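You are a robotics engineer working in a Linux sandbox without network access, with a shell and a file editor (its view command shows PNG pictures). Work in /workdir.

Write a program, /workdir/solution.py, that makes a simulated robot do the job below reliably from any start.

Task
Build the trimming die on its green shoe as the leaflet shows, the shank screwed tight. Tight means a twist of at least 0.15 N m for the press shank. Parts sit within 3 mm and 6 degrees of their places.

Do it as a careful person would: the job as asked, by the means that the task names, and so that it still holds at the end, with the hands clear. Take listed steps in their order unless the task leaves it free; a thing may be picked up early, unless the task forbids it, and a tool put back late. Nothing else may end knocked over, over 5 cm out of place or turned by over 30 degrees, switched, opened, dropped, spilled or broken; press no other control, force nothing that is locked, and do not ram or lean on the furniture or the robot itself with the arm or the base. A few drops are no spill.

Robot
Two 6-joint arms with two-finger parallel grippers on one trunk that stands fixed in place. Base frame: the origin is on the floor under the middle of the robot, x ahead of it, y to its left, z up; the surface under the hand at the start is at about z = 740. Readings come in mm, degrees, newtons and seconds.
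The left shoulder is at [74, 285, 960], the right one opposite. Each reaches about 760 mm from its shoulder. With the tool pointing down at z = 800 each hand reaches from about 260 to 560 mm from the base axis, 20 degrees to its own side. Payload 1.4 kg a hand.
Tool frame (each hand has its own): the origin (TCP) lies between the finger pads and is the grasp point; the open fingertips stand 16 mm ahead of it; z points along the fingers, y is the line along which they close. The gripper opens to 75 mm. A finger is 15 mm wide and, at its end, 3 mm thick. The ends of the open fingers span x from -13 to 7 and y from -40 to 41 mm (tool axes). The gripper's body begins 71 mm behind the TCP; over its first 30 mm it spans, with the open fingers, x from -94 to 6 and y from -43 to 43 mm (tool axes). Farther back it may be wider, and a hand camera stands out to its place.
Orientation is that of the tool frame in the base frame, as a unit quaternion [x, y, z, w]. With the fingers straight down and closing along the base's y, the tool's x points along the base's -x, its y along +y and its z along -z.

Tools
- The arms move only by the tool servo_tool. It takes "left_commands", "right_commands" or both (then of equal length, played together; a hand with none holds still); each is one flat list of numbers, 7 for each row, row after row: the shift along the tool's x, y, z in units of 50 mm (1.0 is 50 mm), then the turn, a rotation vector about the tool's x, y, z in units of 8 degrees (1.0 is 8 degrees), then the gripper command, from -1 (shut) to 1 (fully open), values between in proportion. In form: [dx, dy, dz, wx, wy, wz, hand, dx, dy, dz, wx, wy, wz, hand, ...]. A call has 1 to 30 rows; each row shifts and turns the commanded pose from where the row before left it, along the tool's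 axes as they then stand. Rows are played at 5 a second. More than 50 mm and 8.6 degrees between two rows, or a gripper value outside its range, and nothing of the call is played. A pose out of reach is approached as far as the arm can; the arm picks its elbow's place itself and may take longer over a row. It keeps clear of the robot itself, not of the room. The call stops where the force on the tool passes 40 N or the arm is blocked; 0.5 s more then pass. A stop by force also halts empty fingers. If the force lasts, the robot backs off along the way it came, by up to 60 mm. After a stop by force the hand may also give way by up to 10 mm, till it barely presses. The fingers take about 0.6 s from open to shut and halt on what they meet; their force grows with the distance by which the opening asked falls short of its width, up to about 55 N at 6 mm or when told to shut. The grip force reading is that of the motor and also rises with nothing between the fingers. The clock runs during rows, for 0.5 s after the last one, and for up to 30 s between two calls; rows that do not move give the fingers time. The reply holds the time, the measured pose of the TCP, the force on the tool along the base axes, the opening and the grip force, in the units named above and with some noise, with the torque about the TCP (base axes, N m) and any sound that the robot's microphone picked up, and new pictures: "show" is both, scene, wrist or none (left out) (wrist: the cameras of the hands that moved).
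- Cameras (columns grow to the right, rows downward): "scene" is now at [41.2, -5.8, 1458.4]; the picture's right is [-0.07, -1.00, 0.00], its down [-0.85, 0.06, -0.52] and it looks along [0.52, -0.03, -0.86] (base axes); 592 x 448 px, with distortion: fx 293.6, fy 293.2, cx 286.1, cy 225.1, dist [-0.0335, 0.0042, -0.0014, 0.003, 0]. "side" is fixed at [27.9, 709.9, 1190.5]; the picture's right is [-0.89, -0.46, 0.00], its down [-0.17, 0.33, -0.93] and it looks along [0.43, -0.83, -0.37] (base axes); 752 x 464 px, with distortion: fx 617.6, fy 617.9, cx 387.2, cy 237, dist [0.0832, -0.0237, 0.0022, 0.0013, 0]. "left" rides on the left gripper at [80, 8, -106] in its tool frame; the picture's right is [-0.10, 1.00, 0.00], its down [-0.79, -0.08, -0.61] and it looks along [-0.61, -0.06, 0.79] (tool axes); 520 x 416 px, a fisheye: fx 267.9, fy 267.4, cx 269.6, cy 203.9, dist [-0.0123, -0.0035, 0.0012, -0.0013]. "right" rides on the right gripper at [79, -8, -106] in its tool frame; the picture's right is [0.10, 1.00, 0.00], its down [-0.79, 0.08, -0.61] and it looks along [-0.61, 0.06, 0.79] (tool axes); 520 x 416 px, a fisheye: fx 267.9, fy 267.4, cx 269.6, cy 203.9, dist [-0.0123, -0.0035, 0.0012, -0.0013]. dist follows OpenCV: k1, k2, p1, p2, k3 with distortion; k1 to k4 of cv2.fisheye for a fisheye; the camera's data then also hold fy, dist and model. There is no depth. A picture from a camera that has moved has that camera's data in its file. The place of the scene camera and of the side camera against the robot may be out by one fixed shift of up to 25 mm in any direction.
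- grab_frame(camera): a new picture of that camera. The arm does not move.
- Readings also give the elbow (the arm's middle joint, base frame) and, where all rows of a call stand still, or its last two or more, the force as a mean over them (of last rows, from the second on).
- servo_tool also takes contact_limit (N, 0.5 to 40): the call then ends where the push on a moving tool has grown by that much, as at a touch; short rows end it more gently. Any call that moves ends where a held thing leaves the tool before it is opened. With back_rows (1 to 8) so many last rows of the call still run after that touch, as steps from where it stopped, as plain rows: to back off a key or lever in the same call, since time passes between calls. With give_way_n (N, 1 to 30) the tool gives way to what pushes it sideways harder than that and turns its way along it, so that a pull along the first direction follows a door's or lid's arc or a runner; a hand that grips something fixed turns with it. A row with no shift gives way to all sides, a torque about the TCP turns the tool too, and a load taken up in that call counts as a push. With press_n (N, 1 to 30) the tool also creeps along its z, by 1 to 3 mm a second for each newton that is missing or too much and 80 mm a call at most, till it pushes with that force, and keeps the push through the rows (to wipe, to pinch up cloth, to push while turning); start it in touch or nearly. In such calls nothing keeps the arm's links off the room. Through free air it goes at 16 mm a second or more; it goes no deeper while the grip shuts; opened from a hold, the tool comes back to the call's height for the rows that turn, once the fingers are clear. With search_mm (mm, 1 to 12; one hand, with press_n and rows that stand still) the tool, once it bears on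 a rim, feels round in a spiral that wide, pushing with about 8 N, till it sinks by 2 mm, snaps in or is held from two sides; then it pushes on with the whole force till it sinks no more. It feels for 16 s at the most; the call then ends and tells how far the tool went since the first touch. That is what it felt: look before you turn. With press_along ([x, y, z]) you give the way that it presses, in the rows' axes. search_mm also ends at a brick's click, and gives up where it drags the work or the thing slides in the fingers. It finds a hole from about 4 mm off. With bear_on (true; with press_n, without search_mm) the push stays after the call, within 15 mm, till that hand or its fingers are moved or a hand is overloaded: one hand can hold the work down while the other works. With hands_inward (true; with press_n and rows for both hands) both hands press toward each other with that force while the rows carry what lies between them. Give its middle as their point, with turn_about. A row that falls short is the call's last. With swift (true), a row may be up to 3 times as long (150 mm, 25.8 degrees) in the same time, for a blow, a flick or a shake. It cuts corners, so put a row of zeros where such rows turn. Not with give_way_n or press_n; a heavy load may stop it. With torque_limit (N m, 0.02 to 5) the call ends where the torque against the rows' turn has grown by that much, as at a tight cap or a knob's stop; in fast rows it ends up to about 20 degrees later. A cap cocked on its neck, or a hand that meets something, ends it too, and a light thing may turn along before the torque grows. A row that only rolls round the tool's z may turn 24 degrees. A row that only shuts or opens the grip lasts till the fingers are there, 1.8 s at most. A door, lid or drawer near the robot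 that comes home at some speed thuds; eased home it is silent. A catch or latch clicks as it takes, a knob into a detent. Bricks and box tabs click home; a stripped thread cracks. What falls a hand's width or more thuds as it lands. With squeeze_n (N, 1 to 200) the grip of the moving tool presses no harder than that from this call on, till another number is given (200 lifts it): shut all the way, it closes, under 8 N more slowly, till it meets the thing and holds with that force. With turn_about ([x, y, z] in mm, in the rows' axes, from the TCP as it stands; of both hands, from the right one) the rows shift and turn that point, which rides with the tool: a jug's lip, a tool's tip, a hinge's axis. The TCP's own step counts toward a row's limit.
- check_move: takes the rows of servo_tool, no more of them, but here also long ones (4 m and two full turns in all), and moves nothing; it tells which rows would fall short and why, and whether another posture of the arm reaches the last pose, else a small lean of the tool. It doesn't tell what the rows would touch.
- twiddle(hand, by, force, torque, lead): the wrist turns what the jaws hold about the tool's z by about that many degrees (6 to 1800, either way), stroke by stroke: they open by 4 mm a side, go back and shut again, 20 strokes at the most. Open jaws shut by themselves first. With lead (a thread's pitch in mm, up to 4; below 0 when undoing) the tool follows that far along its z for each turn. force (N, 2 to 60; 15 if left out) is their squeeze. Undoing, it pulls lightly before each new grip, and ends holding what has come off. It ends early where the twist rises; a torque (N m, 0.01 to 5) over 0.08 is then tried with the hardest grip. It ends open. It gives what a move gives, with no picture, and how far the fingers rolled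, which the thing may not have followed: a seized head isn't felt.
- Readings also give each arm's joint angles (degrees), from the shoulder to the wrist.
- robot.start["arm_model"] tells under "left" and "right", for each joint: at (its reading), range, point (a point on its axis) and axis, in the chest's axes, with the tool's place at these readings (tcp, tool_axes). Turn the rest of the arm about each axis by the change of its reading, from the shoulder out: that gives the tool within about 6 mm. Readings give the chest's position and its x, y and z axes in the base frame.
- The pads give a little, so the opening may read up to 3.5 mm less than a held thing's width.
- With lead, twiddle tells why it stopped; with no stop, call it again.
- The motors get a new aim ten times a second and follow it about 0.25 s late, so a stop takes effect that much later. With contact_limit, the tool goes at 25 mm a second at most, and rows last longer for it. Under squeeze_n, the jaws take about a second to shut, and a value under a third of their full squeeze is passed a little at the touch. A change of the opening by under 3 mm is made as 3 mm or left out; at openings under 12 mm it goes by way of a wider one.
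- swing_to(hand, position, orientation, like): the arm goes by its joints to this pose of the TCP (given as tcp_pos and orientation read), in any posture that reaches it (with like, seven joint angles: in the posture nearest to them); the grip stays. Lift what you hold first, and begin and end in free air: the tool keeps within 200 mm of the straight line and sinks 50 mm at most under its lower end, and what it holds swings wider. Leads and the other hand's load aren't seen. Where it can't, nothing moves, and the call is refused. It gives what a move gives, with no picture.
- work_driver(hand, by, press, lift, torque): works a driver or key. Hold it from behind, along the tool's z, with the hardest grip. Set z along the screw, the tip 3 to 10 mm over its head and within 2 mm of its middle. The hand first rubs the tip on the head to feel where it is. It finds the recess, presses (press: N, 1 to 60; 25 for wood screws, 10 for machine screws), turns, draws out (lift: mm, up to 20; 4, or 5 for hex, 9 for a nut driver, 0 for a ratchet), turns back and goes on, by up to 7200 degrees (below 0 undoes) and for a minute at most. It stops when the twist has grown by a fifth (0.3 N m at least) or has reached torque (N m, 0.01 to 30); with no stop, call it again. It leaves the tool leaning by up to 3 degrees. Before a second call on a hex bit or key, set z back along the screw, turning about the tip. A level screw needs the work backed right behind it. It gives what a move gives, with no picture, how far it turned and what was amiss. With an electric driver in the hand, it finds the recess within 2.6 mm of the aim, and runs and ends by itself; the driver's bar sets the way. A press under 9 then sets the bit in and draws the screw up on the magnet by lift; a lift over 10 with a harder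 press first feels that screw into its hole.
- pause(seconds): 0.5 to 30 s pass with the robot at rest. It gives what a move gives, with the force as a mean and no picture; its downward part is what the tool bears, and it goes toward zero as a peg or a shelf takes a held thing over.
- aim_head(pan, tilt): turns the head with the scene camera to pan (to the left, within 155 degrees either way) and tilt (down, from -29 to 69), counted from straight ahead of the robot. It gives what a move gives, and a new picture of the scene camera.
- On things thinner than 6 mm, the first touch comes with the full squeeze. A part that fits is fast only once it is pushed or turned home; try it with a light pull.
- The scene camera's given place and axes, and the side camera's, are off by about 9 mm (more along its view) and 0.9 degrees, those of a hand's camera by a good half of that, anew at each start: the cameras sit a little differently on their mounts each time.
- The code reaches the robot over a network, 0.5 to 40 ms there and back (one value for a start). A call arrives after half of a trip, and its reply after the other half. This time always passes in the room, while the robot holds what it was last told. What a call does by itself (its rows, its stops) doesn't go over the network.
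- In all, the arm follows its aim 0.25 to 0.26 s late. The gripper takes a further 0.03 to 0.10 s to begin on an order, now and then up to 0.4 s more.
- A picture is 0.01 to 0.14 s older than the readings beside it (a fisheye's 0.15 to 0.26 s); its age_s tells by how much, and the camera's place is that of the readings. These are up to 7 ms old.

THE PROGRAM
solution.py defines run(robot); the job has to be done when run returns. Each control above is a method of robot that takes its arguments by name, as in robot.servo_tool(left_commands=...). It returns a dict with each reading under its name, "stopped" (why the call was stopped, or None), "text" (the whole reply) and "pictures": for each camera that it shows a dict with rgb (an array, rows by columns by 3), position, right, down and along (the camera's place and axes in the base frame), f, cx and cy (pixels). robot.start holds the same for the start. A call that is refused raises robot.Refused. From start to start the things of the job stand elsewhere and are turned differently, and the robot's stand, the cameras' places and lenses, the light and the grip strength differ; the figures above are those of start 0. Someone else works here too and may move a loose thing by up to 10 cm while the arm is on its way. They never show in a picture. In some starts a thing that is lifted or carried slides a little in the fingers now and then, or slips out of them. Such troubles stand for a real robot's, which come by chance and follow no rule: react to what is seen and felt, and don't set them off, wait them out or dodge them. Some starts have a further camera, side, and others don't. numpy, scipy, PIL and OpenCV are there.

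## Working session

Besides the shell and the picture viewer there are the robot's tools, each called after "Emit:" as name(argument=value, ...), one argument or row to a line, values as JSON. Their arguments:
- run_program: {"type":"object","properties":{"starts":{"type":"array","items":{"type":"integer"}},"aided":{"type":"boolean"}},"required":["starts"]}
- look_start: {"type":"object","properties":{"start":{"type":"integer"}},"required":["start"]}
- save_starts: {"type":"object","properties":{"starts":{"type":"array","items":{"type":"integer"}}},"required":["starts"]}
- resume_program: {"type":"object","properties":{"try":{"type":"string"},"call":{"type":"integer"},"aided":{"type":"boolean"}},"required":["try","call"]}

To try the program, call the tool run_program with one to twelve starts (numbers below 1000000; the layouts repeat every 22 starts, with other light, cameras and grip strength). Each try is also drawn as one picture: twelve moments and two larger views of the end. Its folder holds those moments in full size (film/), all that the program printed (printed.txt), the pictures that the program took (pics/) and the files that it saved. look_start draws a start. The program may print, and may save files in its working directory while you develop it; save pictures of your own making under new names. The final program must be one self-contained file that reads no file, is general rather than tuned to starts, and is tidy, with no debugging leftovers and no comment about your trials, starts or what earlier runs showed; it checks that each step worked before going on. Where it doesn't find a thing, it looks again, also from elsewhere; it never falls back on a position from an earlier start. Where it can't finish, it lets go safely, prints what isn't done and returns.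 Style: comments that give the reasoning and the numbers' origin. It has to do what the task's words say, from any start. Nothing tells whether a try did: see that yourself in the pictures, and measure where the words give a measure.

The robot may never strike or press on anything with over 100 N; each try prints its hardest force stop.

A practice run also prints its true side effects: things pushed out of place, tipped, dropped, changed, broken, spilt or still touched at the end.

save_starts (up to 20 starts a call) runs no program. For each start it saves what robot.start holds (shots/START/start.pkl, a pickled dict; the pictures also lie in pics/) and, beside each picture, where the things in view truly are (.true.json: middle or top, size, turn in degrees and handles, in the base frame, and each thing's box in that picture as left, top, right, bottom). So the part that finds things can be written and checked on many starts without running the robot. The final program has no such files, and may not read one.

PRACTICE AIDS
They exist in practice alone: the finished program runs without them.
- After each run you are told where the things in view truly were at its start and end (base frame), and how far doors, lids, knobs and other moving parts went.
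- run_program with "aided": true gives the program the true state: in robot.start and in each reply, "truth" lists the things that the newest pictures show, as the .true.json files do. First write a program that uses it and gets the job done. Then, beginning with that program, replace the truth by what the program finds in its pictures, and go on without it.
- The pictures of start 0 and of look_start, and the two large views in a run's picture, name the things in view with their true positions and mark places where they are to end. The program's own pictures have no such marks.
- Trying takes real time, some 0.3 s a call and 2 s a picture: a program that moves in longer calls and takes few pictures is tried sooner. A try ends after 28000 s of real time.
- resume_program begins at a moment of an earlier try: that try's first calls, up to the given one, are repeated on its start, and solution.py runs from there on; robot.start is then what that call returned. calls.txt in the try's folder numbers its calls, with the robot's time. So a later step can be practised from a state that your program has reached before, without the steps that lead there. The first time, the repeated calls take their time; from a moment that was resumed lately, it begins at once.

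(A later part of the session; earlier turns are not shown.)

```bash
cd /workdir && cat src/i_job.py
```

```text
# ---------------------------------------------------------------------------
# The job
# ---------------------------------------------------------------------------

NO_LOAD = (0.0, np.zeros(3))


class Missing(Trouble):
    """A part is not where it was thought to be."""

    def __init__(self, part, reason):
        super().__init__(f"the {part.kind.name} {reason}")
        self.part = part


class Job(Bench):
    def __init__(self, robot):
        super().__init__(robot)
        self.grip, self.skew, self.tight = None, 0.0, False  # skew is the lean with which the held part was taken
        self.tried, self.failed = None, []  # the tool pose aimed at last, and those that came to nothing for this part

    # -- Choosing the next move --

    def plan(self, parts, ignored=(), away_from=None):
        """The next move for one of some like parts. If a spot is given, it only takes the part away from there."""
        kind, gone = parts[0].kind, [*ignored, *(parts if len(parts) == 1 else ())]
        goals = [(seat, self.calibration.shoe() @ seat) for seat in self.free_seats(kind)]
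        barred = NOTHING if away_from is None else [drum(100, (0, 800), None, *away_from[:2])]
        return next_move(self.arms, kind, [(part, self.solids(part, *ignored)) for part in parts],
                         resting_places(kind, self.mat, np.r_[self.things(*gone), barred]), goals,
                         self.solids(*gone), self.failed, away_from is None)

    def make_room(self, part, away_from=None):
        """A move for the neighbour that keeps the hand from a part, such as a pillar in the rack."""
        near = sorted((other for other in self.parts if other.seat is None and other is not part),
                      key=lambda other: norm((other.T - part.T)[:2, 3]) - 2 * carry(other.T, other.kind.corners)[:, 2].max())[:4]
        for count, other in enumerate(near, 1):
            if self.plan([part], near[:count], away_from):
                return self.plan([other], away_from=part.T[:3, 3])

    def fetch_early(self):
        """A move for a part that the hand will no longer get at once the die has grown beside it."""
        shoe, bare = self.calibration.shoe(), self.solids(*self.parts)
        for part in self.parts:
            if part.seat is None and part.kind not in (PIN, BLOCK) and norm((part.T - shoe)[:2, 3]) < 220:
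                die = [placed(shoe @ seat, kind.shape.solids) for kind in KINDS[:KINDS.index(part.kind)] for seat in kind.seats]
                now, later = (best_hold(part.kind, [Stances(arm, part.kind, part.T, solids, 30, part.kind.likes) for arm in self.arms])[0]
                              for solids in (bare, np.concatenate([bare, *die])))
                if later > now + 12:
                    move = self.plan([part], away_from=part.T[:3, 3]) or self.make_room(part, part.T[:3, 3])
                    if move:
                        return move

    def choose(self, kind):
        loose = self.of_kind(kind, built=False)
        return kind is PIN and self.fetch_early() or self.plan(loose) or next(filter(None, map(self.make_room, loose)), None)

    # -- Taking and holding a part --

    def held_pose(self):
        return self.arm.tool() @ self.in_hand

    def bring(self, T, pace, rest=2, push=0.0, free=False):
        """Moves the held part straight to pose T, leaning on it with that many newtons."""
        self.arm.load = (self.held.kind.weight - push, self.in_hand[:3, 3])
        self.must(self.arm.glide(T @ inv(self.in_hand), pace, rest, free=free))

    def sight(self, part, shots, cov):
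        return Fit(shots, part.kind.shape, part.T, cov, self.things(part))

    def shut_on(self, width, squeeze=200):
        """The pads give, so the opening may read up to 3.5 mm short of what they hold."""
        self.arm.grip = -1.0
        self.must(self.arm.play([], 5, squeeze_n=squeeze))
        return -4.5 < self.arm.gap - width < 2.5

    def approach(self, stances, grip, part):
        """Opens the hand and brings it near a part; gives the turn after which the part looks as that grip expects."""
        self.use(stances.arm)
        self.arm.set_opening(part.kind.gaps[grip])
        self.tried = stances.tools(grip, stances.like(grip))
        self.go(self.arm.joints_for(self.tried @ shift(z=-HOVER)))
        return stances.likes[stances.like(grip)]

    def grasp(self, part, grip, tool):
        """Takes the open fingers to a tool pose and shuts them on the part."""
        arm, kind = self.arm, part.kind
        for _ in range(2):
            self.must(arm.reach(tool @ shift(z=-22), 0.5) and arm.glide(tool, 0.15, 2, free=False))
            if (inv(tool) @ arm.tool())[2, 3] > -4.5:  # or else a finger has landed on something
                break
        if not self.shut_on(kind.widths[grip]):
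            self.let_go(kind.gaps[grip])
            raise Missing(part, "is not between the fingers")
        # The jaws centre and square what they close on; in their own plane it stays where it stood.
        miss = step_of(inv(arm.tool()) @ tool) * (1, 0, 1, 0, 1, 0)
        self.held, self.in_hand, self.grip = part, step_pose(miss) @ inv(tool) @ part.T, grip

    def pick(self, move):
        part = move.part
        like = self.approach(move.source, move.grip, part)
        fit = self.sight(part, [self.look()], doubt(part.T, 2.5, 3, part.leaning))
        if fit.score < 0.2:
            raise Missing(part, "is not where it was")
        part.T = fit.T @ like
        self.grasp(part, move.grip, part.T @ part.kind.grips[move.grip])
        self.skew = move.source.leans[move.source.like(move.grip)]
        self.bring(shift(z=45) @ self.held_pose(), 0.3, 3, free=True)

    def check_hold(self):
        """Looks how the part lies between the pads. It may have slid down, and one that leant may have turned."""
        part, shot, restate = self.held, self.look(), step_in(inv(self.in_hand))
        noise, cov = (restate @ spread(mm, 0.3, mm, 0.4, degrees, 0.4) @ restate.T
                      for mm, degrees in ((1, 1.2), (0.7, 2.5 if part.leaning else 0.6)))
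        cov = cov + spread(0, 0, 0, 0.6 * self.skew, 0, 0)  # a thin plate may not have been squared by the jaws
        T, fits = part.T, {}
        for drop in (0, 4, 7, 10):
            part.T = shift(z=-drop) @ T
            fits[drop] = self.sight(part, [shot], cov + noise)
        drop = max(fits, key=lambda drop: fits[drop].score - 0.1 * (drop > 0))
        self.note_slide(drop)
        fit = fits[drop]
        if fit.score > 0.25 and (part.leaning or drop or self.skew):
            step = kalman(cov, fit.rows, fit.values, np.eye(6) + fit.rows @ noise @ fit.rows.T)[0]
            self.in_hand = self.in_hand @ step_pose(step)

    def note_slide(self, drop):
        self.in_hand = inv(self.arm.tool()) @ shift(z=-drop) @ self.held_pose()

    def let_go(self, gap):
        if self.held:
            self.held.T, self.held = self.held_pose(), None
        self.arm.set_opening(gap)
        self.arm.load = NO_LOAD
        self.arm.glide(self.arm.tool(), 0.2, 4, free=False)
        self.arm.glide(self.arm.tool() @ shift(z=-HOVER), 0.4, 3)

    def set_down(self, target):
        part, goal = self.held, target.poses[target.like(self.grip)]
        self.tried = goal @ inv(self.in_hand)
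        self.go(self.arm.joints_for(shift(z=25) @ self.tried))
        self.check_hold()
        self.bring(shift(z=6) @ goal, 0.25, 1)
        self.bring(shift(z=-1) @ goal, 0.1)
        self.bring(shift(z=-1) @ goal, 0.1, push=2)
        self.let_go(part.kind.gaps[self.grip])
        rest = target.T @ target.spins[target.like(self.grip)]
        part.T, part.leaning = moved_to(rest, np.r_[part.T[:2, 3], rest[2, 3]]), 0.05 < abs(rest[2, 2]) < 0.5
        fit = self.sight(part, [self.look()], doubt(part.T, 3, 4, part.leaning))
        if fit.score < 0.2:
            raise Missing(part, "did not stay where it was set down")
        part.T = fit.T

    # -- Building a part in --

    def rub(self, T):
        """Swirls and twists a flat part on its guides, which have to meet its holes all at once."""
        t = np.linspace(0, 2 * np.pi, 25)
        poses = shift(1.8 * np.sin(t), 1.5 * np.sin(2 * t)) @ T @ rz(1.5 * np.sin(3 * t))
        self.must(self.arm.follow(self.arm.joints_for(poses @ inv(self.in_hand)), 0.12, 2, free=False))

    def seek(self, goal, pecks=14):
        """Sets the part down lightly, each time where its guide is now likeliest to be, until it sinks in.

        It gives the part's shift from where the guide was thought to be.
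        """
        kind = self.held.kind
        off = lambda: (self.held_pose() - goal)[:3, 3]
        grid = np.stack(np.meshgrid(*[np.arange(-8, 8.1, 0.5)] * 2), -1).reshape(-1, 2)
        chance = (1 + norm(grid) ** 2 / 5) ** -2
        caught = lambda at: 1 / (1 + (norm(grid - at[..., None, :]) / 1.8) ** 4)
        drift = np.zeros(2)
        for count in range(pecks):
            aim, low = grid[(caught(grid) @ chance).argmax()], off()[2]
            at = lambda z: shift(*aim - drift, kind.lead + z) @ goal
            self.bring(at(8), 0.25, 1, free=not count)
            if count and off()[2] < low + 3:
                self.bring(at(12), 0.25, 2)
                if off()[2] < low + 3.5:  # it is caught and will not come up
                    return landed / 2
            # A command far below the surface would make the part skid; a push that is fed forward does not.
            self.bring(at(-1), 0.1, 1)
            landed = off()[:2]
            for step, push in enumerate((3.0, 10.0, 16.0) if kind.round else (3.0, 3.0)):
                before = off()[2]
                if step and not kind.round:
                    self.rub(at(-2))
                else:
                    self.bring(at(-2), 0.1, push=push)
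                if off()[2] < kind.lead - 4.5:
                    return off()[:2] / 4 + landed / 4
                if step and before - off()[2] < 0.7:
                    break
            if off()[2] > kind.lead + 4.5:  # it lands early, so it hangs lower than was thought
                self.note_slide(off()[2] - kind.lead - 2)
            chance *= 1 - 0.9 * caught((landed + off()[:2]) / 2)
            drift += 0.6 * (landed - aim)
        raise Trouble(f"the {kind.name} did not go in")

    def lower(self, goal, least):
        """Takes the part down to its seat, pushing harder wherever it sticks, and lets go of it there.

        A tight part is moved by force alone, since a command far below it would also bend it sideways.
        """
        part, kind = self.held, self.held.kind
        off = lambda: (self.held_pose() - goal)[:3, 3]
        push, stride = (max(kind.weight - self.arm.load[0], 8), 3) if kind.tight else (1.0, 22)
        left, aside = off()[2], np.zeros(2)
        while True:
            self.bring(shift(*aside, max(left - stride, min(left - 1, -1))) @ goal, 0.2, push=push)
            before, left = left, off()[2]
            aside = np.clip(aside - 0.5 * off()[:2], -4, 4)
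            if before - left < 1:
                if push >= (kind.push if left > 1 else least):
                    break
                push, stride = min(push + 3, kind.push), 3
        self.bring(shift(z=max(left, 0)) @ goal, 0.1, push=1)
        if off()[2] > max(kind.lead - 6, 10):
            raise Trouble(f"the {kind.name} is stuck at the mouth of its guide")
        self.let_go(kind.gaps[self.grip])

    def build_in(self, target):
        part, kind = self.held, self.held.kind
        goal = lambda: self.calibration.shoe() @ target.seat @ target.likes[target.like(self.grip)]
        self.tried = goal() @ inv(self.in_hand)
        self.go(raised(self.arm, shift(z=kind.lead + 8) @ self.tried, 14))
        self.check_hold()
        self.lower(shift(*self.seek(goal())) @ goal(), 0.6 * kind.push)
        part.seat, part.pushes = target.seat, 0
        self.check_seat(part)

    def take_again(self, part, offset, higher=0.0):
        """Grips a built-in part that is off its seat by that pose; gives the pose that it should have."""
        kind, seat = part.kind, lambda: self.calibration.shoe() @ part.seat
        T = shift(z=higher) @ seat() @ offset
        options = [Stances(arm, kind, T, self.solids(part), 5, kind.spins, kind.leans) for arm in self.arms]
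        for stances in options:
            stances.shun(self.failed)
        _, grip, stances = best_hold(kind, options)
        if stances is None:
            raise Trouble(f"the {kind.name} cannot be taken again")
        spin = self.approach(stances, grip, part)
        self.look()
        part.T = seat() @ offset @ spin
        self.grasp(part, grip, shift(z=higher) @ part.T @ kind.grips[grip])
        return seat() @ spin

    def push_home(self, part):
        """Takes a part that stands proud again, a little higher up, and pushes it with the whole force."""
        part.pushes += 1
        goal = self.take_again(part, shift(z=part.proud), 2.0 * part.kind.tight)
        seat, part.seat = part.seat, None
        if part.pushes > 2:
            raise Trouble(f"the {part.kind.name} does not go home and has to come out again")
        self.lower(goal, part.kind.push)
        part.seat = seat
        self.check_seat(part)

    def set_square(self, part):
        """Tightening twists the punch and its plate as far as their play allows; this turns one of them back."""
        level, bias = np.array([1, 1, 0, 0, 0, 1]), np.zeros(6)
        for count in range(4):
            shots = self.circle(part.T[:3, 3], 2, (190, 280))
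            fit = self.sight(part, shots, spread(1.5, 1.5, 0.7, 0.5, 0.5, 3))
            miss = step_of(inv(part.T) @ fit.T) * level
            ends = norm(carry(step_pose(miss), part.kind.corners) - part.kind.corners).max()
            if fit.score < 0.2 or ends < 1.8 or count == 3:
                return
            bias -= 0.7 * miss * (count > 0)  # what is left after a try is an error of the hand's pose
            goal = self.take_again(part, step_pose(miss))
            spin, seat, part.seat = inv(self.calibration.shoe() @ part.seat) @ goal, part.seat, None
            goal, lead = goal @ inv(spin) @ step_pose(bias) @ spin, np.zeros(6)
            try:
                for _ in range(4):
                    self.bring(goal @ step_pose(lead), 0.1, push=part.kind.weight)
                    lead -= 0.8 * step_of(inv(goal) @ self.held_pose()) * level
                self.let_go(part.kind.gaps[self.grip])
            finally:
                part.seat = seat
                self.update_poses()

    def find_on_guide(self, part, seat, shots):
        """How well the shots show a part on the way down to a seat, and how far above the seat."""
        fits, play = [], 0.6 + seat[2, 3] / 80  # the pillars rock by a degree or two
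        for height in np.arange(0.5, part.kind.lead, 3.5):
            part.T = self.calibration.shoe() @ seat @ shift(z=height)
            fit = self.sight(part, shots, spread(play, play, 1.5, 1, 1, 1))
            fits.append((fit.score - 0.08 * (height > 5), (inv(self.calibration.shoe() @ seat) @ fit.T)[2, 3]))
            if height > 3 and max(fits)[0] > 0.45:
                break
        return max(fits)

    def check_seat(self, part):
        score, proud = self.find_on_guide(part, part.seat, [self.look()] + self.side_view(part))
        part.proud = max(proud, 0)
        self.update_poses()
        if score < 0.2:
            raise Missing(part, "is not on its seat")

    def tighten(self, shank):
        """Screws the shank down in strokes of the wrist, until the fingers slip on it under enough twist."""
        options = [Stances(arm, SHANK, shank.T, self.solids(shank), 10, SHANK.spins) for arm in self.arms]
        for stances in options:
            stances.shun(self.failed)
            stances.prefer_long_strokes()
        stances = min(options, key=lambda stances: (stances.best + SHANK.costs).min())
        arm, grip = stances.arm, (stances.best + SHANK.costs).argmin()
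        first, span = 15 * stances.like(grip), stances.strokes[grip, stances.like(grip)]
        tools = lambda: shank.T @ rz(np.linspace(first, first - span, 12)) @ SHANK.grips[grip]
        twist = lambda: arm.reply[f"{arm.name}_torque"][2]
        self.approach(stances, grip, shank)
        self.look()
        self.must(arm.reach(tools()[0] @ shift(z=-25), 0.5) and arm.glide(tools()[0], 0.2, 2))
        self.must(arm.follow(arm.joints_for(tools()), 0.8, 2))
        friction, tight = twist(), 0  # what the wrist reads after a stroke through the air
        for stroke in range(round(2400 / span)):
            self.must(arm.follow(arm.joints_for(tools()[::-1]), 1.0, 2))
            if not self.shut_on(SHANK.widths[grip], 38 if stroke * span < 1600 else 200):
                raise Trouble("the shank is not between the fingers")
            arm.load = (-2.0, np.zeros(3))
            self.must(arm.follow(arm.joints_for(tools()), 0.8, 2, free=False))
            tight = tight + 1 if twist() - friction > 0.2 else 0
            self.stroke = (stroke, span, friction, twist())
            shank.proud = max(shank.proud - span / 220, -5)  # it sinks 5 mm in three turns
            self.update_poses()
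            arm.load = NO_LOAD
            arm.set_opening(SHANK.gaps[grip])
            self.must(arm.glide(arm.tool(), 0.2, 3, free=False))
            if tight == 2:
                break
        self.let_go(SHANK.gaps[grip])
        if tight < 2:
            raise Trouble("the shank does not get tight")
        self.tight = True

    # -- The whole job --

    def holds(self):
        return self.held is not None and self.arm.gap > self.held.kind.widths[self.grip] - 5

    def step(self, kind):
        if not self.of_kind(kind, built=False) and not self.search(kind):
            raise Trouble(f"no {kind.name} is to be seen")
        move = self.choose(kind)
        if move is None:
            raise Trouble(f"the {kind.name} is out of reach")
        self.pick(move)
        (self.set_down if move.target.seat is None else self.build_in)(move.target)

    def put_aside(self):
        """Frees the hand of a part that did not go in, so that it can be taken afresh."""
        kind, T = self.held.kind, self.held_pose()
        seats = [self.calibration.shoe() @ seat for seat in kind.seats]
        free = max([T[2, 3] + 5] + [seat[2, 3] + kind.lead + 15 for seat in seats if norm((seat - T)[:2, 3]) < 15])
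        for pull in (0, 8, 16, 22, 28):
            if self.held_pose()[2, 3] < free - 8:
                self.bring(moved_to(T, np.r_[T[:2, 3], free]), 0.25, 3, push=-pull)
        self.bring(moved_to(T, np.r_[T[:2, 3], free]), 0.25, 3, free=True)
        targets = [Stances(self.arm, kind, T, self.solids(self.held), 30, kind.likes)
                   for T in resting_places(kind, self.mat, self.things(self.held))]
        for target in targets:
            target.shun(self.failed)
            target.check(np.array([self.grip]))
        self.set_down(min(targets, key=lambda target: target.best[self.grip]))

    def find_again(self, part, near_shoe):
        """A part that was lost over its guide may have fallen down to its seat; otherwise it lies somewhere about."""
        kind, spot, part.seat = part.kind, part.T[:3, 3], None
        self.parts.remove(part)
        if near_shoe:
            shots = self.circle(self.calibration.shoe()[:3, 3] + 30 * UP, 3)
            for seat in self.free_seats(kind):
                score, proud = self.find_on_guide(part, seat, shots)
                if score > 0.35:
                    part.seat, part.proud = seat, max(proud, 0)
                    self.parts.append(part)
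                    return self.update_poses()
        self.search(kind, spot)

    def recover(self, trouble):
        if self.holds():
            return self.put_aside()
        lost = self.held or getattr(trouble, "part", None)
        if self.held:
            self.let_go(self.held.kind.gaps[self.grip])
        elif isinstance(trouble, Stopped):
            self.let_go(min(self.arm.gap + 6, WIDE_OPEN))
        if lost:
            self.find_again(lost, norm((lost.T - self.calibration.shoe())[:2, 3]) < 100)

    def build(self):
        """Goes on for as long as every few troubles are followed by some progress."""
        trouble, troubles, most = None, 0, 0
        while not self.tight:
            kind = next((kind for kind in KINDS if self.free_seats(kind)), None)
            built = [part for part in self.parts if part.seat is not None]
            proud = [part for part in built if part.proud > (1.5 + 0.6 * part.pushes if part.kind.tight else 2.7)]
            if len(built) > most:
                troubles, most, self.failed = 0, len(built), []
            try:
                if trouble:
                    self.recover(trouble)
                elif proud:
                    self.push_home(proud[0])
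                elif kind:
                    self.step(kind)
                else:
                    self.tighten(self.of_kind(SHANK, built=True)[0])
                trouble = None
            except Trouble as new:
                trouble, troubles = new, troubles + 1
                if self.tried is not None:
                    self.failed.append(self.tried)
                if troubles > 8:
                    raise
        for kind in (PLATE, PUNCH):
            self.set_square(self.of_kind(kind, built=True)[0])
        self.go(PARK)
```

```bash
cd /workdir && cat src/f_find.py && cat dev/tr.py && cat tmp/p2.py tmp/p4.py par.sh
```

```text
# ---------------------------------------------------------------------------
# Finding things. Many shots vote on the colour at each spot above the bench; patches of a
# thing's colour and outline are candidates, and a fit of its edges confirms and places them.
# ---------------------------------------------------------------------------

CELL = 3.0
PLAN = np.stack(np.meshgrid(np.arange(165, 840, CELL), np.arange(-660, 661, CELL), [0.0], indexing="ij"), -1)[:, :, 0]
# (log red/green, log blue/green), less the mat's in the same camera, which cancels its colour cast.
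COLOURS = {"green": (-0.03, 0), "wood": (0.36, -0.18), "grey": (0.21, 0.15), "blue": (-0.19, 0.63),
           "red": (0.95, 0), "yellow": (0.38, -0.75), "orange": (0.6, -0.27)}


def chroma(rgb):
    light = np.log(cv2.GaussianBlur(rgb, (0, 0), 0.7).astype(np.float32) + 10)
    return light[..., ::2] - light[..., 1:2]


def view_worth(shot, points, blockers=()):
    """How well a shot shows points: by nearness and steepness, and 0 where they are out of its sight."""
    to_eye = shot.T[:3, 3] - points
    worth = np.maximum(unit(to_eye)[:, 2] - 0.25, 0) * (300 / norm(to_eye)) ** 3
    at = np.nonzero(worth > 0.015)[0]
    at = at[shot.shows(points[at])]
    seen = np.zeros(len(points))
    seen[at] = worth[at] * ~hidden(blockers, shot.T[:3, 3], points[at], grow=-3)
    return seen


def best_views(shots, point, blockers=(), count=5):
    worth = np.array([view_worth(shot, point[None], blockers)[0] for shot in shots])
    return [shots[k] for k in np.argsort(-worth)[:count] if worth[k] > 0]


def patches(values, solids, heights, yaws, count, allowed=True, rim=14.0):
    """Where in the plan the outline of some solids stands out most against a rim around it, as (contrast, pose)."""
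    reach = -solids[..., 3].min() * 1.42 + rim
    span = CELL * np.arange(-(reach // CELL), reach // CELL + 1)
    grid = np.stack(np.meshgrid(span, span, heights, indexing="ij"), -1)
    contrasts = []
    for yaw in yaws:
        apart = distance_to(placed(rz(yaw), solids), grid).min(-1)
        inside, around = np.clip(0.5 - apart / CELL, 0, 1), (apart > 2) & (apart < 2 + rim)
        contrasts.append(cv2.filter2D(values, -1, inside / inside.sum() - around / around.sum()))
    best, turn, found = np.where(allowed, np.max(contrasts, 0), -1), np.argmax(contrasts, 0), []
    for _ in range(count):
        at = np.unravel_index(best.argmax(), best.shape)
        found.append((best[at], shift(*PLAN[at]) @ rz(yaws[turn[at]])))
        best[norm(PLAN - PLAN[at]) < 4 + 0.4 * reach] = -1
    return found


def find_green(shot, shape, level, yaws, percentiles):
    """In the head camera's picture the shoe is the greenest 3 % of the plan, and the mat the next 20 %."""
    green = sample(chroma(shot.rgb), shot.pixel(PLAN + level * UP)) @ (-0.67, -0.33)
    _, T = patches(np.clip(green, *np.percentile(green, percentiles)), shape.solids, [-1], yaws, 1, rim=20)[0]
    return shift(z=level) @ T


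def ground(solids, points):
    """The height of the highest of some solids under each point, or else the table's."""
    level = np.full(np.shape(points)[:-1], TABLE_TOP)
    for planes in solids:
        z, up = -(points[..., :2] @ planes[:, :2].T + planes[:, 3]) / (planes[:, 2] + 1e-9), planes[:, 2] > -1e-9
        top = z[..., up].min(-1)
        level = np.where((top > level) & (top > z[..., ~up].max(-1)), top, level)
    return level


def settle(kind, T, supports, axis):
    """Lets a part down onto the supports; astride an edge along that axis it tips for as long as its middle sinks."""
    poses = moved_to(steps_poses(np.outer(np.radians(np.arange(-44, 45, 2)), np.r_[0, 0, 0, axis])) @ T, T[:3, 3])
    points = carry(poses, kind.points)
    lift, k = (ground(supports, points) - points[..., 2]).max(1), len(poses) // 2
    for step in (-1, 1):
        while 0 < k < len(poses) - 1 and lift[k + step] < lift[k] - 0.02:
            k += step
    return shift(z=lift[k]) @ poses[k]


def doubt(T, mm, degrees, leaning):
    """How far off a part's pose may be; one that lies flat can only shift and turn on its support."""
    tilt = 4 if leaning else 0.7
    return in_frame(T, spread(mm, mm, 2 if leaning else 0.7, tilt, tilt, degrees))


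class Survey:
    """What some shots show of the bench. Parts may lie on the supports; the blockers hide what is behind them."""

    def __init__(self, shots, greens, mat, supports, blockers):
        self.shots, self.mat, self.supports, self.blockers, self.shares = shots, mat, supports, blockers, {}
        self.ground = PLAN + ground(supports, PLAN)[..., None] * UP
        self.labels = []
        for shot in shots:
            colour = chroma(shot.rgb) - greens[shot.taken[0]]
            self.labels.append(np.argmin([((colour - np.float32(c)) ** 2).sum(-1) for c in COLOURS.values()], 0).astype(np.uint8))

    def share(self, colour, height):
        """For each spot of the plan, the share of the shots that show that colour so high above the bench."""
        height = 6 * round(height / 6)
        if height not in self.shares:
            points = self.ground.reshape(-1, 3) + height * UP
            votes = np.zeros((len(COLOURS), len(points)), np.float32)
            for shot, labels in zip(self.shots, self.labels):
                worth = view_worth(shot, points, self.blockers)
                at = np.nonzero(worth)[0]
                u, v = np.round(shot.pixel(points[at])).astype(int).T
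                votes[labels[v, u], at] += worth[at]
            self.shares[height] = (votes / (votes.sum(0) + 0.03)).reshape(-1, *PLAN.shape[:2])
        return self.shares[height][list(COLOURS).index(colour)]

    def fixture(self, shape, colour, height, yaws, allowed, cov, others=NOTHING):
        """The best fit of a thing that stands on the bench and has its origin there."""
        _, T = patches(self.share(colour, height), shape.solids, [height - 2], yaws, 1, allowed)[0]
        T = shift(z=ground(self.supports, T[:3, 3])) @ T
        views = best_views(self.shots, T[:3, 3] + height * UP, count=8)
        return Fit(views, shape, T, cov, np.concatenate([self.blockers, others]))

    def parts(self, kind, count, others, allowed):
        """Up to that many parts of a kind, the likeliest first."""
        found, blockers = [], np.concatenate([self.blockers, others])
        for rest in kind.stands:
            lying = abs(rest[2, 2]) < 0.5
            height = rest[2, 3] + 5 if lying else carry(rest, kind.corners)[:, 2].max()
            free = allowed & (distance_to(blockers, self.ground + max(height - 3, 4) * UP) > 3)
            yaws = np.arange(0, 180, 10 if lying or not kind.round else 180)
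            # An outline does not tell a part's ends apart, and a squat one does not even tell its direction.
            sides = np.ptp(carry(rest, kind.corners)[:, :2], axis=0)
            period = 360 if len(kind.spins) == 1 or (lying and not kind.flips) else 180
            ends = range(0, period, 30 if lying and sides.max() < 1.6 * sides.min() else 180)
            for contrast, T in patches(self.share(kind.colour, height), placed(rest, kind.shape.solids),
                                       np.arange(3, height, 6), yaws, 2 * count + 3, free):
                if contrast > 0.15:
                    fits = [self.confirm(kind, T @ rz(end) @ rest, blockers) for end in ends]
                    fit = max(fits, key=lambda fit: fit.score)
                    if fit.count > 40 and distance_to(others, carry(fit.T, kind.points)).min() > -3:
                        fit.rank = (fit.score + 0.4 * contrast) * (0.5 + 0.5 * self.stands_out(fit))
                        found.append(fit)
        parts = []
        for fit in sorted(found, key=lambda fit: -fit.rank):
            if fit.rank > 0.3 and all(norm((fit.T - part.T)[:3, 3]) > 14 for part in parts):
                parts.append(Part(kind, fit.T, fit.leaning))
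                parts[-1].fit = fit
        self.spare = parts[count:]
        return parts[:count]

    def stands_out(self, fit):
        """The share of a fit's outline that has bare bench (green or wood) beside it."""
        beside = [cv2.remap(self.labels[self.shots.index(s.shot)], np.float32(s.uv + 4 * s.normals)[None], None,
                            cv2.INTER_NEAREST)[0, s.outline] for s in fit.sights]
        return np.mean(np.r_[np.hstack(beside), 9] < 2)

    def confirm(self, kind, T, blockers):
        """The best fit among the ways in which a part may have settled within a few millimetres of a candidate."""
        propped = carry(T, kind.corners)[:, 2].min()  # by the rack or the battens
        fits = []
        for aside in (0, -3, 3, -7, 7):
            for across, along in (self.mat[:3, :2].T, self.mat[:3, 1::-1].T):
                guess = shift(z=propped) @ settle(kind, shift(*aside * across) @ T, self.supports, along)
                if all(angle(guess[2, :3], fit.guess[2, :3]) > 5 or abs(guess - fit.guess)[2, 3] > 3 for fit in fits):
                    leaning = angle(guess[2, :3], T[2, :3]) > 1 or 0.05 < abs(T[2, 2]) < 0.5
                    fits.append(Fit(best_views(self.shots, guess[:3, 3], blockers), kind.shape, guess,
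                                    doubt(guess, 3, 6, leaning), blockers))
                    fits[-1].guess, fits[-1].leaning = guess, leaning
        return max(fits, key=lambda fit: fit.score - 0.04 * fit.leaning)
"""Logging by wrapping methods (development only)."""
from ck import *
import sol,inspect,ck
JOB=[None]; OFF=np.zeros(3)
def wrap(cls,name,after=None,before=None):
    f=getattr(cls,name)
    def g(*a,**k):
        if before: before(*a,**k)
        r=f(*a,**k)
        if after: after(r,*a,**k)
        return r
    setattr(cls,name,g)
def fmt(v,n=1): return '['+' '.join(('%.*f'%(n,x)).replace('-0.0','0') if abs(x)<.05 and n==1 else '%.*f'%(n,x) for x in np.ravel(v))+']'
def roomstep(A,B):
    """B less A, along the room's axes"""
    return np.r_[B[:3,3]-A[:3,3],np.degrees(Rotation.from_matrix(B[:3,:3]@A[:3,:3].T).as_rotvec())]
def caller():
    f=sys._getframe(2)
    while f and not(f.f_code.co_filename.endswith('sol.py') and f.f_code.co_name not in('glide','follow','bring','<lambda>','<genexpr>','<listcomp>','sight','look','must')): f=f.f_back
    return f.f_code.co_name if f else ''
short=lambda k:k.name.split()[0 if k is STRIPPER else -1]
def true_near(job,kind,T):
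    name={'punch':'trimming punch'}.get(kind.name,kind.name); tt=[t for t in job.robot.last.get('truth',[]) if t['name']==name]
    if not tt: return ''
    t=min(tt,key=lambda t:norm(t['centre']-T[:3,3])); d=t['centre']-T[:3,3]
    o=[t['centre']-job.calibration.shoe()[:3,3] for t in job.robot.last.get('truth',[]) if t['name']=='die shoe']
    if o: OFF[:2]=o[0][:2]
    return ' TRUE%s tilt %d/%.0f'%(fmt(d-OFF),t['tilt'],angle(T[:3,2],UP)) if norm(d)<150 else ''
def after_follow(r,a,path,pace=1.,rest=0,free=True,**k):
    job=JOB[0]; H=job.in_hand if job and job.held else np.eye(4); T=a.tool()@H; goal=a.links(np.array(path[-1]))[6]@H
    S=inv(a.calibration.shoe())
    log('   %d'%(ck.BASE+a.robot.n),a.name[0],caller(),'at',fmt((S@T)[:3,3]),'miss',fmt(roomstep(S@goal,S@T)),'load %.0f'%a.load[0],'F',fmt(a.force,0),'gap %.1f'%a.gap,'' if r else 'STOP '+str(a.stop))
    if not r: log('! stop in',caller(),ck.BASE+a.robot.n,a.stop)
wrap(Arm,'follow',after_follow)
def after_sight(f,job,part,shots,cov):
    shot=shots[-1]; c=caller()
    if c=='find_on_guide': return
    if c=='check_hold' and sys._getframe(2).f_locals['drop']: return log('  slid?',sys._getframe(2).f_locals['drop'],'%.2f'%f.score)
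    n=overlay(shot,[(part.kind.shape,f.T,job.things(part),(255,0,255))],c); S=inv(job.calibration.shoe())
    log('  fit',c,short(part.kind),'pic',n,'shoe %.2f/%d%s'%(shot.shoe.score,shot.shoe.count,'' if shot.shoe.used else 'x'),'score %.2f/%d'%(f.score,f.count),'moved',fmt(roomstep(S@part.T,S@f.T))+true_near(job,part.kind,f.T))
    os.makedirs('fits',exist_ok=True); pickle.dump((c,part.kind.name,shot.picture,shot.T,shot.free,part.T,cov,job.things(part),f.T,f.score,[t for t in job.robot.last.get('truth',[])],job.arm.tool(),OFF),open('fits/%03d.pkl'%n,'wb'))
wrap(Job,'sight',after_sight)
def after_plan(m,job,kind):
    if m is None: return log('PLAN',short(kind),'none')
    kind=m.part.kind
    G=kind.grips[m.grip]; u=m.source; T=u.poses[u.like(m.grip)]@G
    log('PLAN',short(kind),m.source.arm.name[0],'cost %.0f'%m.cost,'at',fmt(m.part.T[:3,3],0),'tilt %.0f'%angle(m.part.T[:3,2],UP),'grip',fmt(G[:3,3],0),'pitch %.0f/%.0f'%(angle(T[:3,2],-UP),angle(G[:3,2],-UP)),'seat' if m.target.seat is not None else 'to '+fmt(m.target.poses[0][:3,3],0),'lean',u.leans[u.like(m.grip)],m.target.leans[m.target.like(m.grip)])
wrap(Job,'choose',after_plan)
wrap(Job,'step',before=lambda job,kind:save(job,short(kind)))
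wrap(Job,'set_square',before=lambda job,*a:save(job,'square'))
wrap(Job,'tighten',before=lambda job,*a:save(job,'tighten'))
wrap(Job,'recover',before=lambda job,t:log('! TROUBLE',ck.BASE+job.robot.n,t))
wrap(Job,'shut_on',lambda r,job,w,*a:log('  shut gap %.1f of %.1f'%(job.arm.gap,w),fmt(getattr(job,'stroke',[]),2)))
wrap(Job,'note_slide',lambda r,job,d:log('! slide %.1f'%d) if d else 0)
wrap(Job,'check_hold',lambda r,job:log('  held check_hold',short(job.held.kind),true_near(job,job.held.kind,job.held_pose())))
wrap(Job,'check_seat',lambda r,job,p:log('  left %.1f'%p.proud,true_near(job,p.kind,p.T)))
wrap(Job,'push_home',before=lambda job,p:log('! push home'))
def after_guide(r,job,part,seat,shots):
    T=job.calibration.shoe()@seat@shift(z=r[1]); n=overlay(shots[-1],[(part.kind.shape,T,job.things(part),(255,0,255))],'guide'); log('  guide pic',n,'score %.2f proud %.1f'%r)
wrap(Job,'find_on_guide',after_guide)
def after_add(found,job,sv,kind,*a):
    tr=truth(start_no()%22) if not job.robot.last.get('truth') or len(sv.shots)>20 else job.robot.last['truth']; out=[]
    for p in found:
        d=[t['centre']-p.T[:3,3] for t in tr if t['name']==kind.name]
        out.append('%.2f'%p.fit.rank+fmt(p.T[:3,3],0)+'t%.0f'%angle(p.T[:3,2],UP)+('e%.0f'%norm(np.array(d)).min() if d else ''))
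    log('FOUND',short(kind),*out)
wrap(Bench,'add_parts',after_add)
"""offline planner feasibility on detected scenes"""
import sys; sys.path[:0]=['/workdir/dev']
from tw import *; from data import *
def world(n):
    res,mat,bl=pickle.load(open('/workdir/tmp/det%d.pkl'%n,'rb')); job=Job.__new__(Job); c=job.calibration=Calibration(); c.set_shoe(DATA[n]['shoe'],1,1)
    job.arms=[FakeArm(k) for k in SIDES]; job.mat=mat; job.leaflet=bl[1:2]; job.holders=bl[2:]; job.failed=[]; job.held=None
    job.floor=np.r_[BODY,[box((160,2000),(-2000,2000),(0,TABLE_TOP-BRUSH))],placed(shift(z=-BRUSH)@mat,MAT.solids)]
    job.parts=[Part(NAMES[k],T,l) for k,v in res.items() for T,l in v]; return job
if __name__=='__main__':
  for n in map(int,sys.argv[1:]):
    job=world(n); line='%2d'%n; t0=time.time()
    for kind in KINDS:
        for _ in range(12):
            if not job.free_seats(kind): break
            m=job.choose(kind); k=m.part.kind if m else kind; nm=k.name.split()[0 if k is STRIPPER else -1][:3]
            if m is None:
                p=job.of_kind(kind,False)[0]; line+=' !!%s%s t%.0f'%(nm,p.T[:3,3].round().astype(int).tolist(),angle(p.T[:3,2],UP)); p.seat=job.free_seats(kind)[0]; job.update_poses(); continue
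            le=[u.leans[u.like(m.grip)] for u in (m.source,m.target)]; le='L%d/%d'%tuple(le) if any(le) else ''
            if k.widths[m.grip]>35 and k.round: le+='E'
            if m.target.seat is None: m.part.T=m.target.T@m.target.spins[m.target.like(m.grip)]; line+=' %s>%.0f%s'%(nm,m.cost,le)
            else:
                m.part.seat=m.target.seat
                if m.cost>19 or le: line+=' %s%.0f%s'%(nm,m.cost,le)
            job.update_poses()
    print(line,'%.0fs'%(time.time()-t0),flush=True)
import sys; sys.path[:0]=['/workdir/tmp']
from p2 import *
job=world(2)
for k in KINDS[:-1]:
    for p,s in zip(job.of_kind(k,False),k.seats): p.seat=s
job.update_poses(); p=job.of_kind(SHANK,False)[0]; print(p.T.round(2), carry(inv(job.mat),p.T[:3,3]), heading(job.mat[:3,0]))
print([t for t in truth(2) if 'shank' in t['name']])
a=job.arms[1]; s=Stances(a,SHANK,p.T,job.solids(p),30,SHANK.likes); g,l=np.nonzero(np.isfinite(s.costs)); T=s.tools(g,l)
out=[]
for gi,li,t in zip(g,l,T):
    b=hand_balls(SHANK.gaps[gi]); d=distance_to(job.solids(p),carry(t,b[:,:3]))-b[:,3]; d2=distance_to(p.solids(),carry(t,b[:,:3]))-b[:,3]
    out.append((min(d.min(),d2.min()).round(1),SHANK.widths[gi],angle(t[:3,2],-UP).round(),b[d.argmin()].round(),s.reach[gi,li].round(1)))
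out.sort(key=lambda o:-o[0]); print(len(out))
for o in out[:4]+[o for o in out if o[1]>30][:3]: print(*o)
#!/bin/bash
# par.sh script n...: runs the script on halves of the arguments
s=$1; shift; a=("$@"); [ $# = 0 ] && a=($(seq 0 21)); h=$(( (${#a[@]}+1)/2 ))
python3 $s "${a[@]:0:h}" > tmp/o1.txt 2>&1 & python3 $s "${a[@]:h}" > tmp/o2.txt 2>&1; wait; cat tmp/o1.txt tmp/o2.txt
```

```bash
cd /workdir && cat src/b_vision.py
```

```text
# ---------------------------------------------------------------------------
# Shapes and their edges in a picture
# ---------------------------------------------------------------------------

SHARP, SMOOTH, RIM = 0, 1, 2  # a corner between two faces, a line on a round wall, a hole's rim


def oval(a, b=None, x=0.0, y=0.0, start=0.0, end=360.0):
    t = np.radians(np.arange(start, end, math.copysign(10, end - start)))
    return np.c_[x + a * np.cos(t), y + (b or a) * np.sin(t)]


def oblong(x, y):
    return np.array([(x[0], y[0]), (x[1], y[0]), (x[1], y[1]), (x[0], y[1])], float)


def edge_rows(points, along, one, other, kind):
    """Edge samples: point, direction, the normals of the two faces that meet there, kind."""
    columns = [np.broadcast_to(c, np.shape(points)) for c in (points, along, one, other)]
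    return np.c_[(*columns, np.full(len(points), kind))]


def prism(outline, z, hole=False, step=4.0):
    """The edge samples of an anticlockwise outline that is extruded over z = (low, high)."""
    corners = np.c_[outline, np.zeros(len(outline))]
    sides = np.roll(corners, -1, 0) - corners
    ends = np.cumsum(norm(sides))
    along = unit(sides)
    out = np.cross(along, UP) * (-1 if hole else 1)
    count = max(14, round(ends[-1] / step))
    s = (np.arange(count) + 0.5) * ends[-1] / count
    k = np.searchsorted(ends, s)
    points = corners[k] + sides[k] + along[k] * (s - ends[k])[:, None]
    rows = [edge_rows(points + UP * level, along[k], UP * facing, out[k], RIM if hole else SHARP)
            for level, facing in zip(z, (-1, 1))]
    count = 0 if hole else round((z[1] - z[0]) / step)
    levels = z[0] + (np.arange(count) + 0.5) * (z[1] - z[0]) / max(count, 1)
    for i, corner in enumerate(corners):
        kind = SMOOTH if angle(out[i - 1], out[i]) < 35 else SHARP
        rows.append(edge_rows(corner + UP * levels[:, None], UP, out[i - 1], out[i], kind))
    return np.vstack(rows)


def turned(profile, bores=(0, 0)):
    """A turned part from its outline of (radius, z), bottom to top, and the bores in its two ends."""
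    profile = np.array(profile, float)
    faces = np.vstack([(0, -1), unit(np.diff(profile, axis=0))[:, ::-1] * (1, -1), (0, 1)])
    around = lambda r, z, degrees: carry(rz(degrees), (r, 0, z))
    rows, solids = [], []
    for (r, z), one, other in zip(profile, faces, faces[1:]):
        t = np.linspace(0, 360, 2 * round(r), endpoint=False)
        rows.append(edge_rows(around(r, z, t), around(1, 0, t + 90), around(*one, t), around(*other, t), SHARP))
    for a, b, face in zip(profile, profile[1:], faces[1:]):
        if b[1] > a[1]:
            t, count = np.arange(0, 360, 10.0), math.ceil((b[1] - a[1]) / 3.5)
            solids.append(drum(min(a[0], b[0]), (a[1], b[1])))
            rows += [edge_rows(around(*(a + (b - a) * (k + 0.5) / count), t), around(*unit(b - a), t),
                               around(*face, t - 5), around(*face, t + 5), SMOOTH) for k in range(count)]
    for r, z, facing in zip(bores, profile[[0, -1], 1], (-1, 1)):
        if r:
            t = np.arange(0, 360, 20.0)
            rows.append(edge_rows(around(r, z, t), around(1, 0, t + 90), UP * facing, around(-1, 0, t), RIM))
    return Shape(rows, solids)


class Shape:
    def __init__(self, edges, solids):
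        self.edges, self.solids = np.vstack(edges), np.reshape(solids, (-1, FACES, 4))

    def seen_from(self, eye):
        """The samples that face an eye (in the shape's frame), and which of them are outline."""
        e = self.edges
        sight = unit(eye - e[:, :3])
        one, other = (sight * e[:, 6:9]).sum(1) > 0, (sight * e[:, 9:12]).sum(1) > 0
        seen = np.choose(e[:, 12].astype(int), [one | other, one != other, one])
        seen[seen] = ~hidden(self.solids, eye, e[seen, :3])
        return e[seen], ((one != other) & (e[:, 12] != RIM))[seen]


class Shot:
    """A picture, its lens and its camera's pose T (x to the right, y down, z along the view)."""

    def __init__(self, picture, T=None):
        self.picture, self.rgb = picture, picture["rgb"]
        self.focus = np.array([picture["f"], picture.get("fy", picture["f"])])
        self.centre = np.array([picture["cx"], picture["cy"]])
        self.dist = np.asarray(picture.get("dist", np.zeros(5)), float)
        self.fisheye = picture.get("model") == "fisheye"
        axes = np.c_[picture["right"], picture["down"], picture["along"]]
        self.T = pose(Rotation.from_matrix(axes).as_matrix(), picture["position"]) if T is None else T
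        self.free = np.zeros(self.rgb.shape[:2], np.uint8)  # pixels that show the room
        self.free[3:-3, 3:-3] = 1
        self.fields = {}

    def lens(self, P):
        k = self.dist
        if self.fisheye:
            r = np.hypot(P[..., 0], P[..., 1]) + 1e-9
            t = np.arctan2(r, P[..., 2])
            s = np.minimum(t * t, 2.0)
            m = P[..., :2] * (t * (1 + s * (k[0] + s * (k[1] + s * (k[2] + s * k[3])))) / r)[..., None]
        else:
            m = P[..., :2] / np.maximum(P[..., 2:], 1e-3)
            s = np.minimum((m * m).sum(-1, keepdims=True), 3.0)
            m = m * (1 + s * (k[0] + s * (k[1] + s * k[4])) + 2 * m @ k[3:1:-1, None]) + s * k[3:1:-1]
        return m * self.focus + self.centre

    def pixel(self, points):
        return self.lens(carry(inv(self.T), points))

    def shows(self, points):
        u, v = np.clip(np.round(self.pixel(points)), 0, np.array(self.free.shape[::-1]) - 1).astype(int).T
        return self.free[v, u] > 0

    def ray(self, uv):
        """Directions in the room for pixels, by iterating the lens."""
        m = (np.asarray(uv, float) - self.centre) / self.focus
        guess = m.copy()
        for _ in range(6):
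            t = norm(guess)[..., None] + 1e-9
            v = np.concatenate([guess * np.sin(t) / t, np.cos(t)] if self.fisheye else [guess, t / t], -1)
            guess += m - (self.lens(v) - self.centre) / self.focus
        return unit(v) @ self.T[:3, :3].T

    def on_level(self, uv, z):
        v = self.ray(uv)
        return self.T[:3, 3] + v * ((z - self.T[2, 3]) / v[..., 2])[..., None]

    def ignore(self, solids):
        """Takes what shows some solids, or anything in front of them, out of the shot."""
        rows, columns = self.free.shape
        uv = np.stack(np.meshgrid(np.arange(1.5, columns, 4), np.arange(1.5, rows, 4)), -1)
        eye = self.T[:3, 3]
        covered = hidden(solids, eye, eye + 1500 * self.ray(uv.reshape(-1, 2)), grow=4).reshape(uv.shape[:2])
        self.free[cv2.resize(covered.astype(np.float32), (columns, rows)) > 0.2] = 0
        self.fields.clear()

    def field(self, blur):
        """Edge direction as (cos 2a, sin 2a), times a strength that saturates at 3 % a pixel."""
        if blur not in self.fields:
            if blur:
                self.fields[blur] = cv2.GaussianBlur(self.field(0), (0, 0), blur)
            else:
                light = np.log(cv2.GaussianBlur(self.rgb.astype(np.float32), (0, 0), 0.8) + 25)
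                gx, gy = cv2.Sobel(light, -1, 1, 0) / 8, cv2.Sobel(light, -1, 0, 1) / 8
                xx, yy, xy = (np.einsum("ijk,ijk->ij", a, b) for a, b in ((gx, gx), (gy, gy), (gx, gy)))
                self.fields[0] = np.dstack([xx - yy, 2 * xy]) * (self.free / (xx + yy + 0.03 ** 2))[..., None]
        return self.fields[blur]

    def agreement(self, uv, normals, blur):
        """1 where the picture has an edge with that normal, -1 where it has one across it."""
        f, x, y = sample(self.field(blur), uv), normals[..., 0], normals[..., 1]
        return f[..., 0] * (x * x - y * y) + f[..., 1] * 2 * x * y

    def nearest_edges(self, uv, normals, reach):
        """Along each normal: the offset of the best edge within reach (pixels), and its contrast."""
        offsets = np.arange(-reach - 1, reach + 1.01, 0.5)
        line = uv[:, None] + normals[:, None] * offsets[:, None]
        along = (normals[:, ::-1] * (-1, 1))[:, None]
        profile = np.mean([sample(self.rgb, line + k * along) for k in (-1, 0, 1)], 0, np.float32)
        profile /= profile.mean(1, keepdims=True) + 25
        slope, offsets = norm(profile[:, 2:] - profile[:, :-2]), offsets[1:-1]
        before, here, after = slope[:, :-2], slope[:, 1:-1], slope[:, 2:]
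        peaks = np.where((here >= before) & (here > after), here, 0)
        k = (np.sqrt(peaks) * np.exp(-0.8 * (offsets[1:-1] / reach) ** 2)).argmax(1)
        a, b, c, peak = (v[np.arange(len(uv)), k] for v in (before, here, after, peaks))
        return offsets[k + 1] + np.clip((a - c) / (4 * (a - 2 * b + c) - 1e-9), -0.5, 0.5), peak


def sample(image, uv):
    uv = np.asarray(uv, np.float32)
    if not uv.size:
        return np.zeros(uv.shape[:-1] + image.shape[2:], image.dtype)
    grid = uv.reshape(-1, uv.shape[-2], 2)
    return cv2.remap(image, grid, None, cv2.INTER_LINEAR).reshape(uv.shape[:-1] + image.shape[2:])


class Sight:
    """The edges of a shape at pose T as a shot would show them, less what is covered."""

    def __init__(self, shot, shape, T, blockers=()):
        self.shot, eye = shot, shot.T[:3, 3]
        edges, outline = shape.seen_from(carry(inv(T), eye))
        points = carry(T, edges[:, :3])
        seen = shot.shows(points)
        seen[seen] = ~hidden(in_the_way(blockers, eye, points), eye, points[seen], grow=1.0)
        self.edges, self.outline = edges[seen], outline[seen]
        self.place(T)

    def project(self, T, every=1):
        """Pixels and outward normals of the samples, for a pose or a stack of poses."""
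        e, to_camera = self.edges[::every], inv(self.shot.T) @ T
        uv = self.shot.lens(carry(to_camera, e[:, :3]))
        along = unit(self.shot.lens(carry(to_camera, e[:, :3] + e[:, 3:6])) - uv)
        return uv, along[..., ::-1] * (1, -1)

    def place(self, T):
        """Also works out how far each sample moves along its normal for a step of the shape."""
        self.T, points = T, self.edges[:, :3]
        self.uv, normals = self.project(T)
        nudged = self.shot.pixel(carry(T, points + 0.1 * np.eye(3)[:, None]))
        gradient = ((nudged - self.uv) * normals).sum(-1).T / 0.1
        outward = self.edges[:, 9:12] + self.edges[:, 6:9] * (self.edges[:, 12:13] != RIM)
        sign = np.where((gradient * outward).sum(1, keepdims=True) < 0, -1, 1)
        self.normals, self.slopes = normals * sign, np.c_[gradient, np.cross(points, gradient)] * sign


def in_the_way(solids, eye, points):
    """Those solids that come near the lines from the eye to a bunch of points."""
    if not len(solids) or not len(points):
        return ()
    middle = points.mean(0)
    line = np.linspace(middle, eye, 24)
    apart = (solids[..., :3] @ line.T + solids[..., 3:]).max(1).min(1)
    return solids[apart < norm(points - middle).max() + norm(eye - middle) / 46 + 2]


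def spread(*sigmas):
    """The covariance of a step, from three sigmas in mm and three in degrees."""
    return np.diag((np.array(sigmas) * np.repeat([1, np.pi / 180], 3)) ** 2 + 1e-12)


def steps_poses(d):
    T = shift(*d[:, :3].T)
    T[:, :3, :3] = Rotation.from_rotvec(d[:, 3:]).as_matrix()
    return T


class Fit:
    """A shape fitted to the edges in some shots, beginning with a pose T that is as uncertain as cov.

    What the pictures tell is also kept as rows @ step = values with unit noise, where step leads
    from T to the true pose; a Kalman filter takes it in that form.
    """

    def __init__(self, shots, shape, T, cov, blockers=()):
        self.T, self.score, self.count = T, 0.0, 0
        self.rows, self.values = np.zeros((0, 6)), np.zeros(0)
        seen = lambda T: [s for s in (Sight(shot, shape, T, blockers) for shot in shots) if len(s.edges) >= 10]
        sights = seen(T)
        for step in self.first_guesses(sights, cov) if sights else ():
            self.refine(seen(T @ step_pose(step)), T, cov, step)

    @staticmethod
    def first_guesses(sights, cov):
        """Tries poses about 2 pixels apart, out to 2.5 sigma, on the blurred edge fields."""
        root, slopes = np.linalg.cholesky(cov + 1e-12 * np.eye(6)), np.vstack([s.slopes for s in sights])
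        _, pixels, ways = np.linalg.svd(slopes @ root / math.sqrt(len(slopes)), full_matrices=False)
        if pixels[0] < 0.8:
            return [np.zeros(6)]
        count = int(np.clip(np.prod(np.maximum(2.5 * pixels, 1)), 40, 6000))
        tries = np.random.default_rng(0).uniform(-2.5, 2.5, (count, 6)) * (pixels > 0.4)
        tries[0] = 0
        steps = tries @ ways @ root.T
        poses, blur = sights[0].T @ steps_poses(steps), 1.5 if count < 6000 else 2.5
        every = max(1, len(slopes) // (50 + 20 * len(sights)))
        scores = np.hstack([s.shot.agreement(*s.project(poses, every), blur) for s in sights]).mean(1)
        scores -= 0.004 * (tries ** 2).sum(1)
        best = []
        for _ in range(2 + count // 2000):
            k = scores.argmax()
            best.append(steps[k])
            scores[norm((tries - tries[k]) * pixels) < 2] = -9
        return best

    def refine(self, sights, T, cov, step):
        if not sights:
            return
        # Neighbouring samples share their errors: count no more than 60 a shot, at 0.35 pixels.
        trust = np.concatenate([np.full(len(s.edges), min(1.0, 60 / len(s.edges))) for s in sights]) / 0.35 ** 2
        prior = np.linalg.inv(cov + 1e-12 * np.eye(6))
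        for reach in (4, 3, 2, 2):
            offsets, contrast = np.hstack([s.shot.nearest_edges(s.uv, s.normals, reach) for s in sights])
            J = np.vstack([s.slopes for s in sights])
            wanted = offsets + J @ step
            for tolerance in (0.6 * reach, 0.4 * reach, 0.3 * reach):
                weights = trust * np.clip(contrast / 0.06, 0, 1) ** 2 / (1 + ((wanted - J @ step) / tolerance) ** 2) ** 2
                step = np.linalg.solve((J.T * weights) @ J + prior, (J.T * weights) @ wanted)
            for sight in sights:
                sight.place(T @ step_pose(step))
        near = np.exp(-(wanted - J @ step) ** 2) * (contrast > 0)
        score = np.mean(near * np.maximum(np.hstack([s.shot.agreement(s.uv, s.normals, 0) for s in sights]), 0))
        score -= 0.002 * step @ prior @ step
        if score > self.score:
            factor = np.linalg.qr(np.c_[J, wanted] * np.sqrt(weights)[:, None], mode="r")[:6]
            self.rows, self.values = factor[:, :6], factor[:, 6]
            self.T, self.score, self.count, self.sights = sights[0].T, score, len(J), sights


def kalman(P, H, values, noise):
    """The correction of a state with covariance P, its new covariance, and the surprise (chi squared)."""
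    S = H @ P @ H.T + noise
    gain = np.linalg.solve(S, H @ P).T
    P = P - gain @ H @ P
    return gain @ values, (P + P.T) / 2, values @ np.linalg.solve(S, values)


def in_frame(T, cov):
    """A covariance that is given along the room's axes, restated along those of pose T."""
    turn = step_in(inv(moved_to(T, 0)))
    return turn @ cov @ turn.T
```

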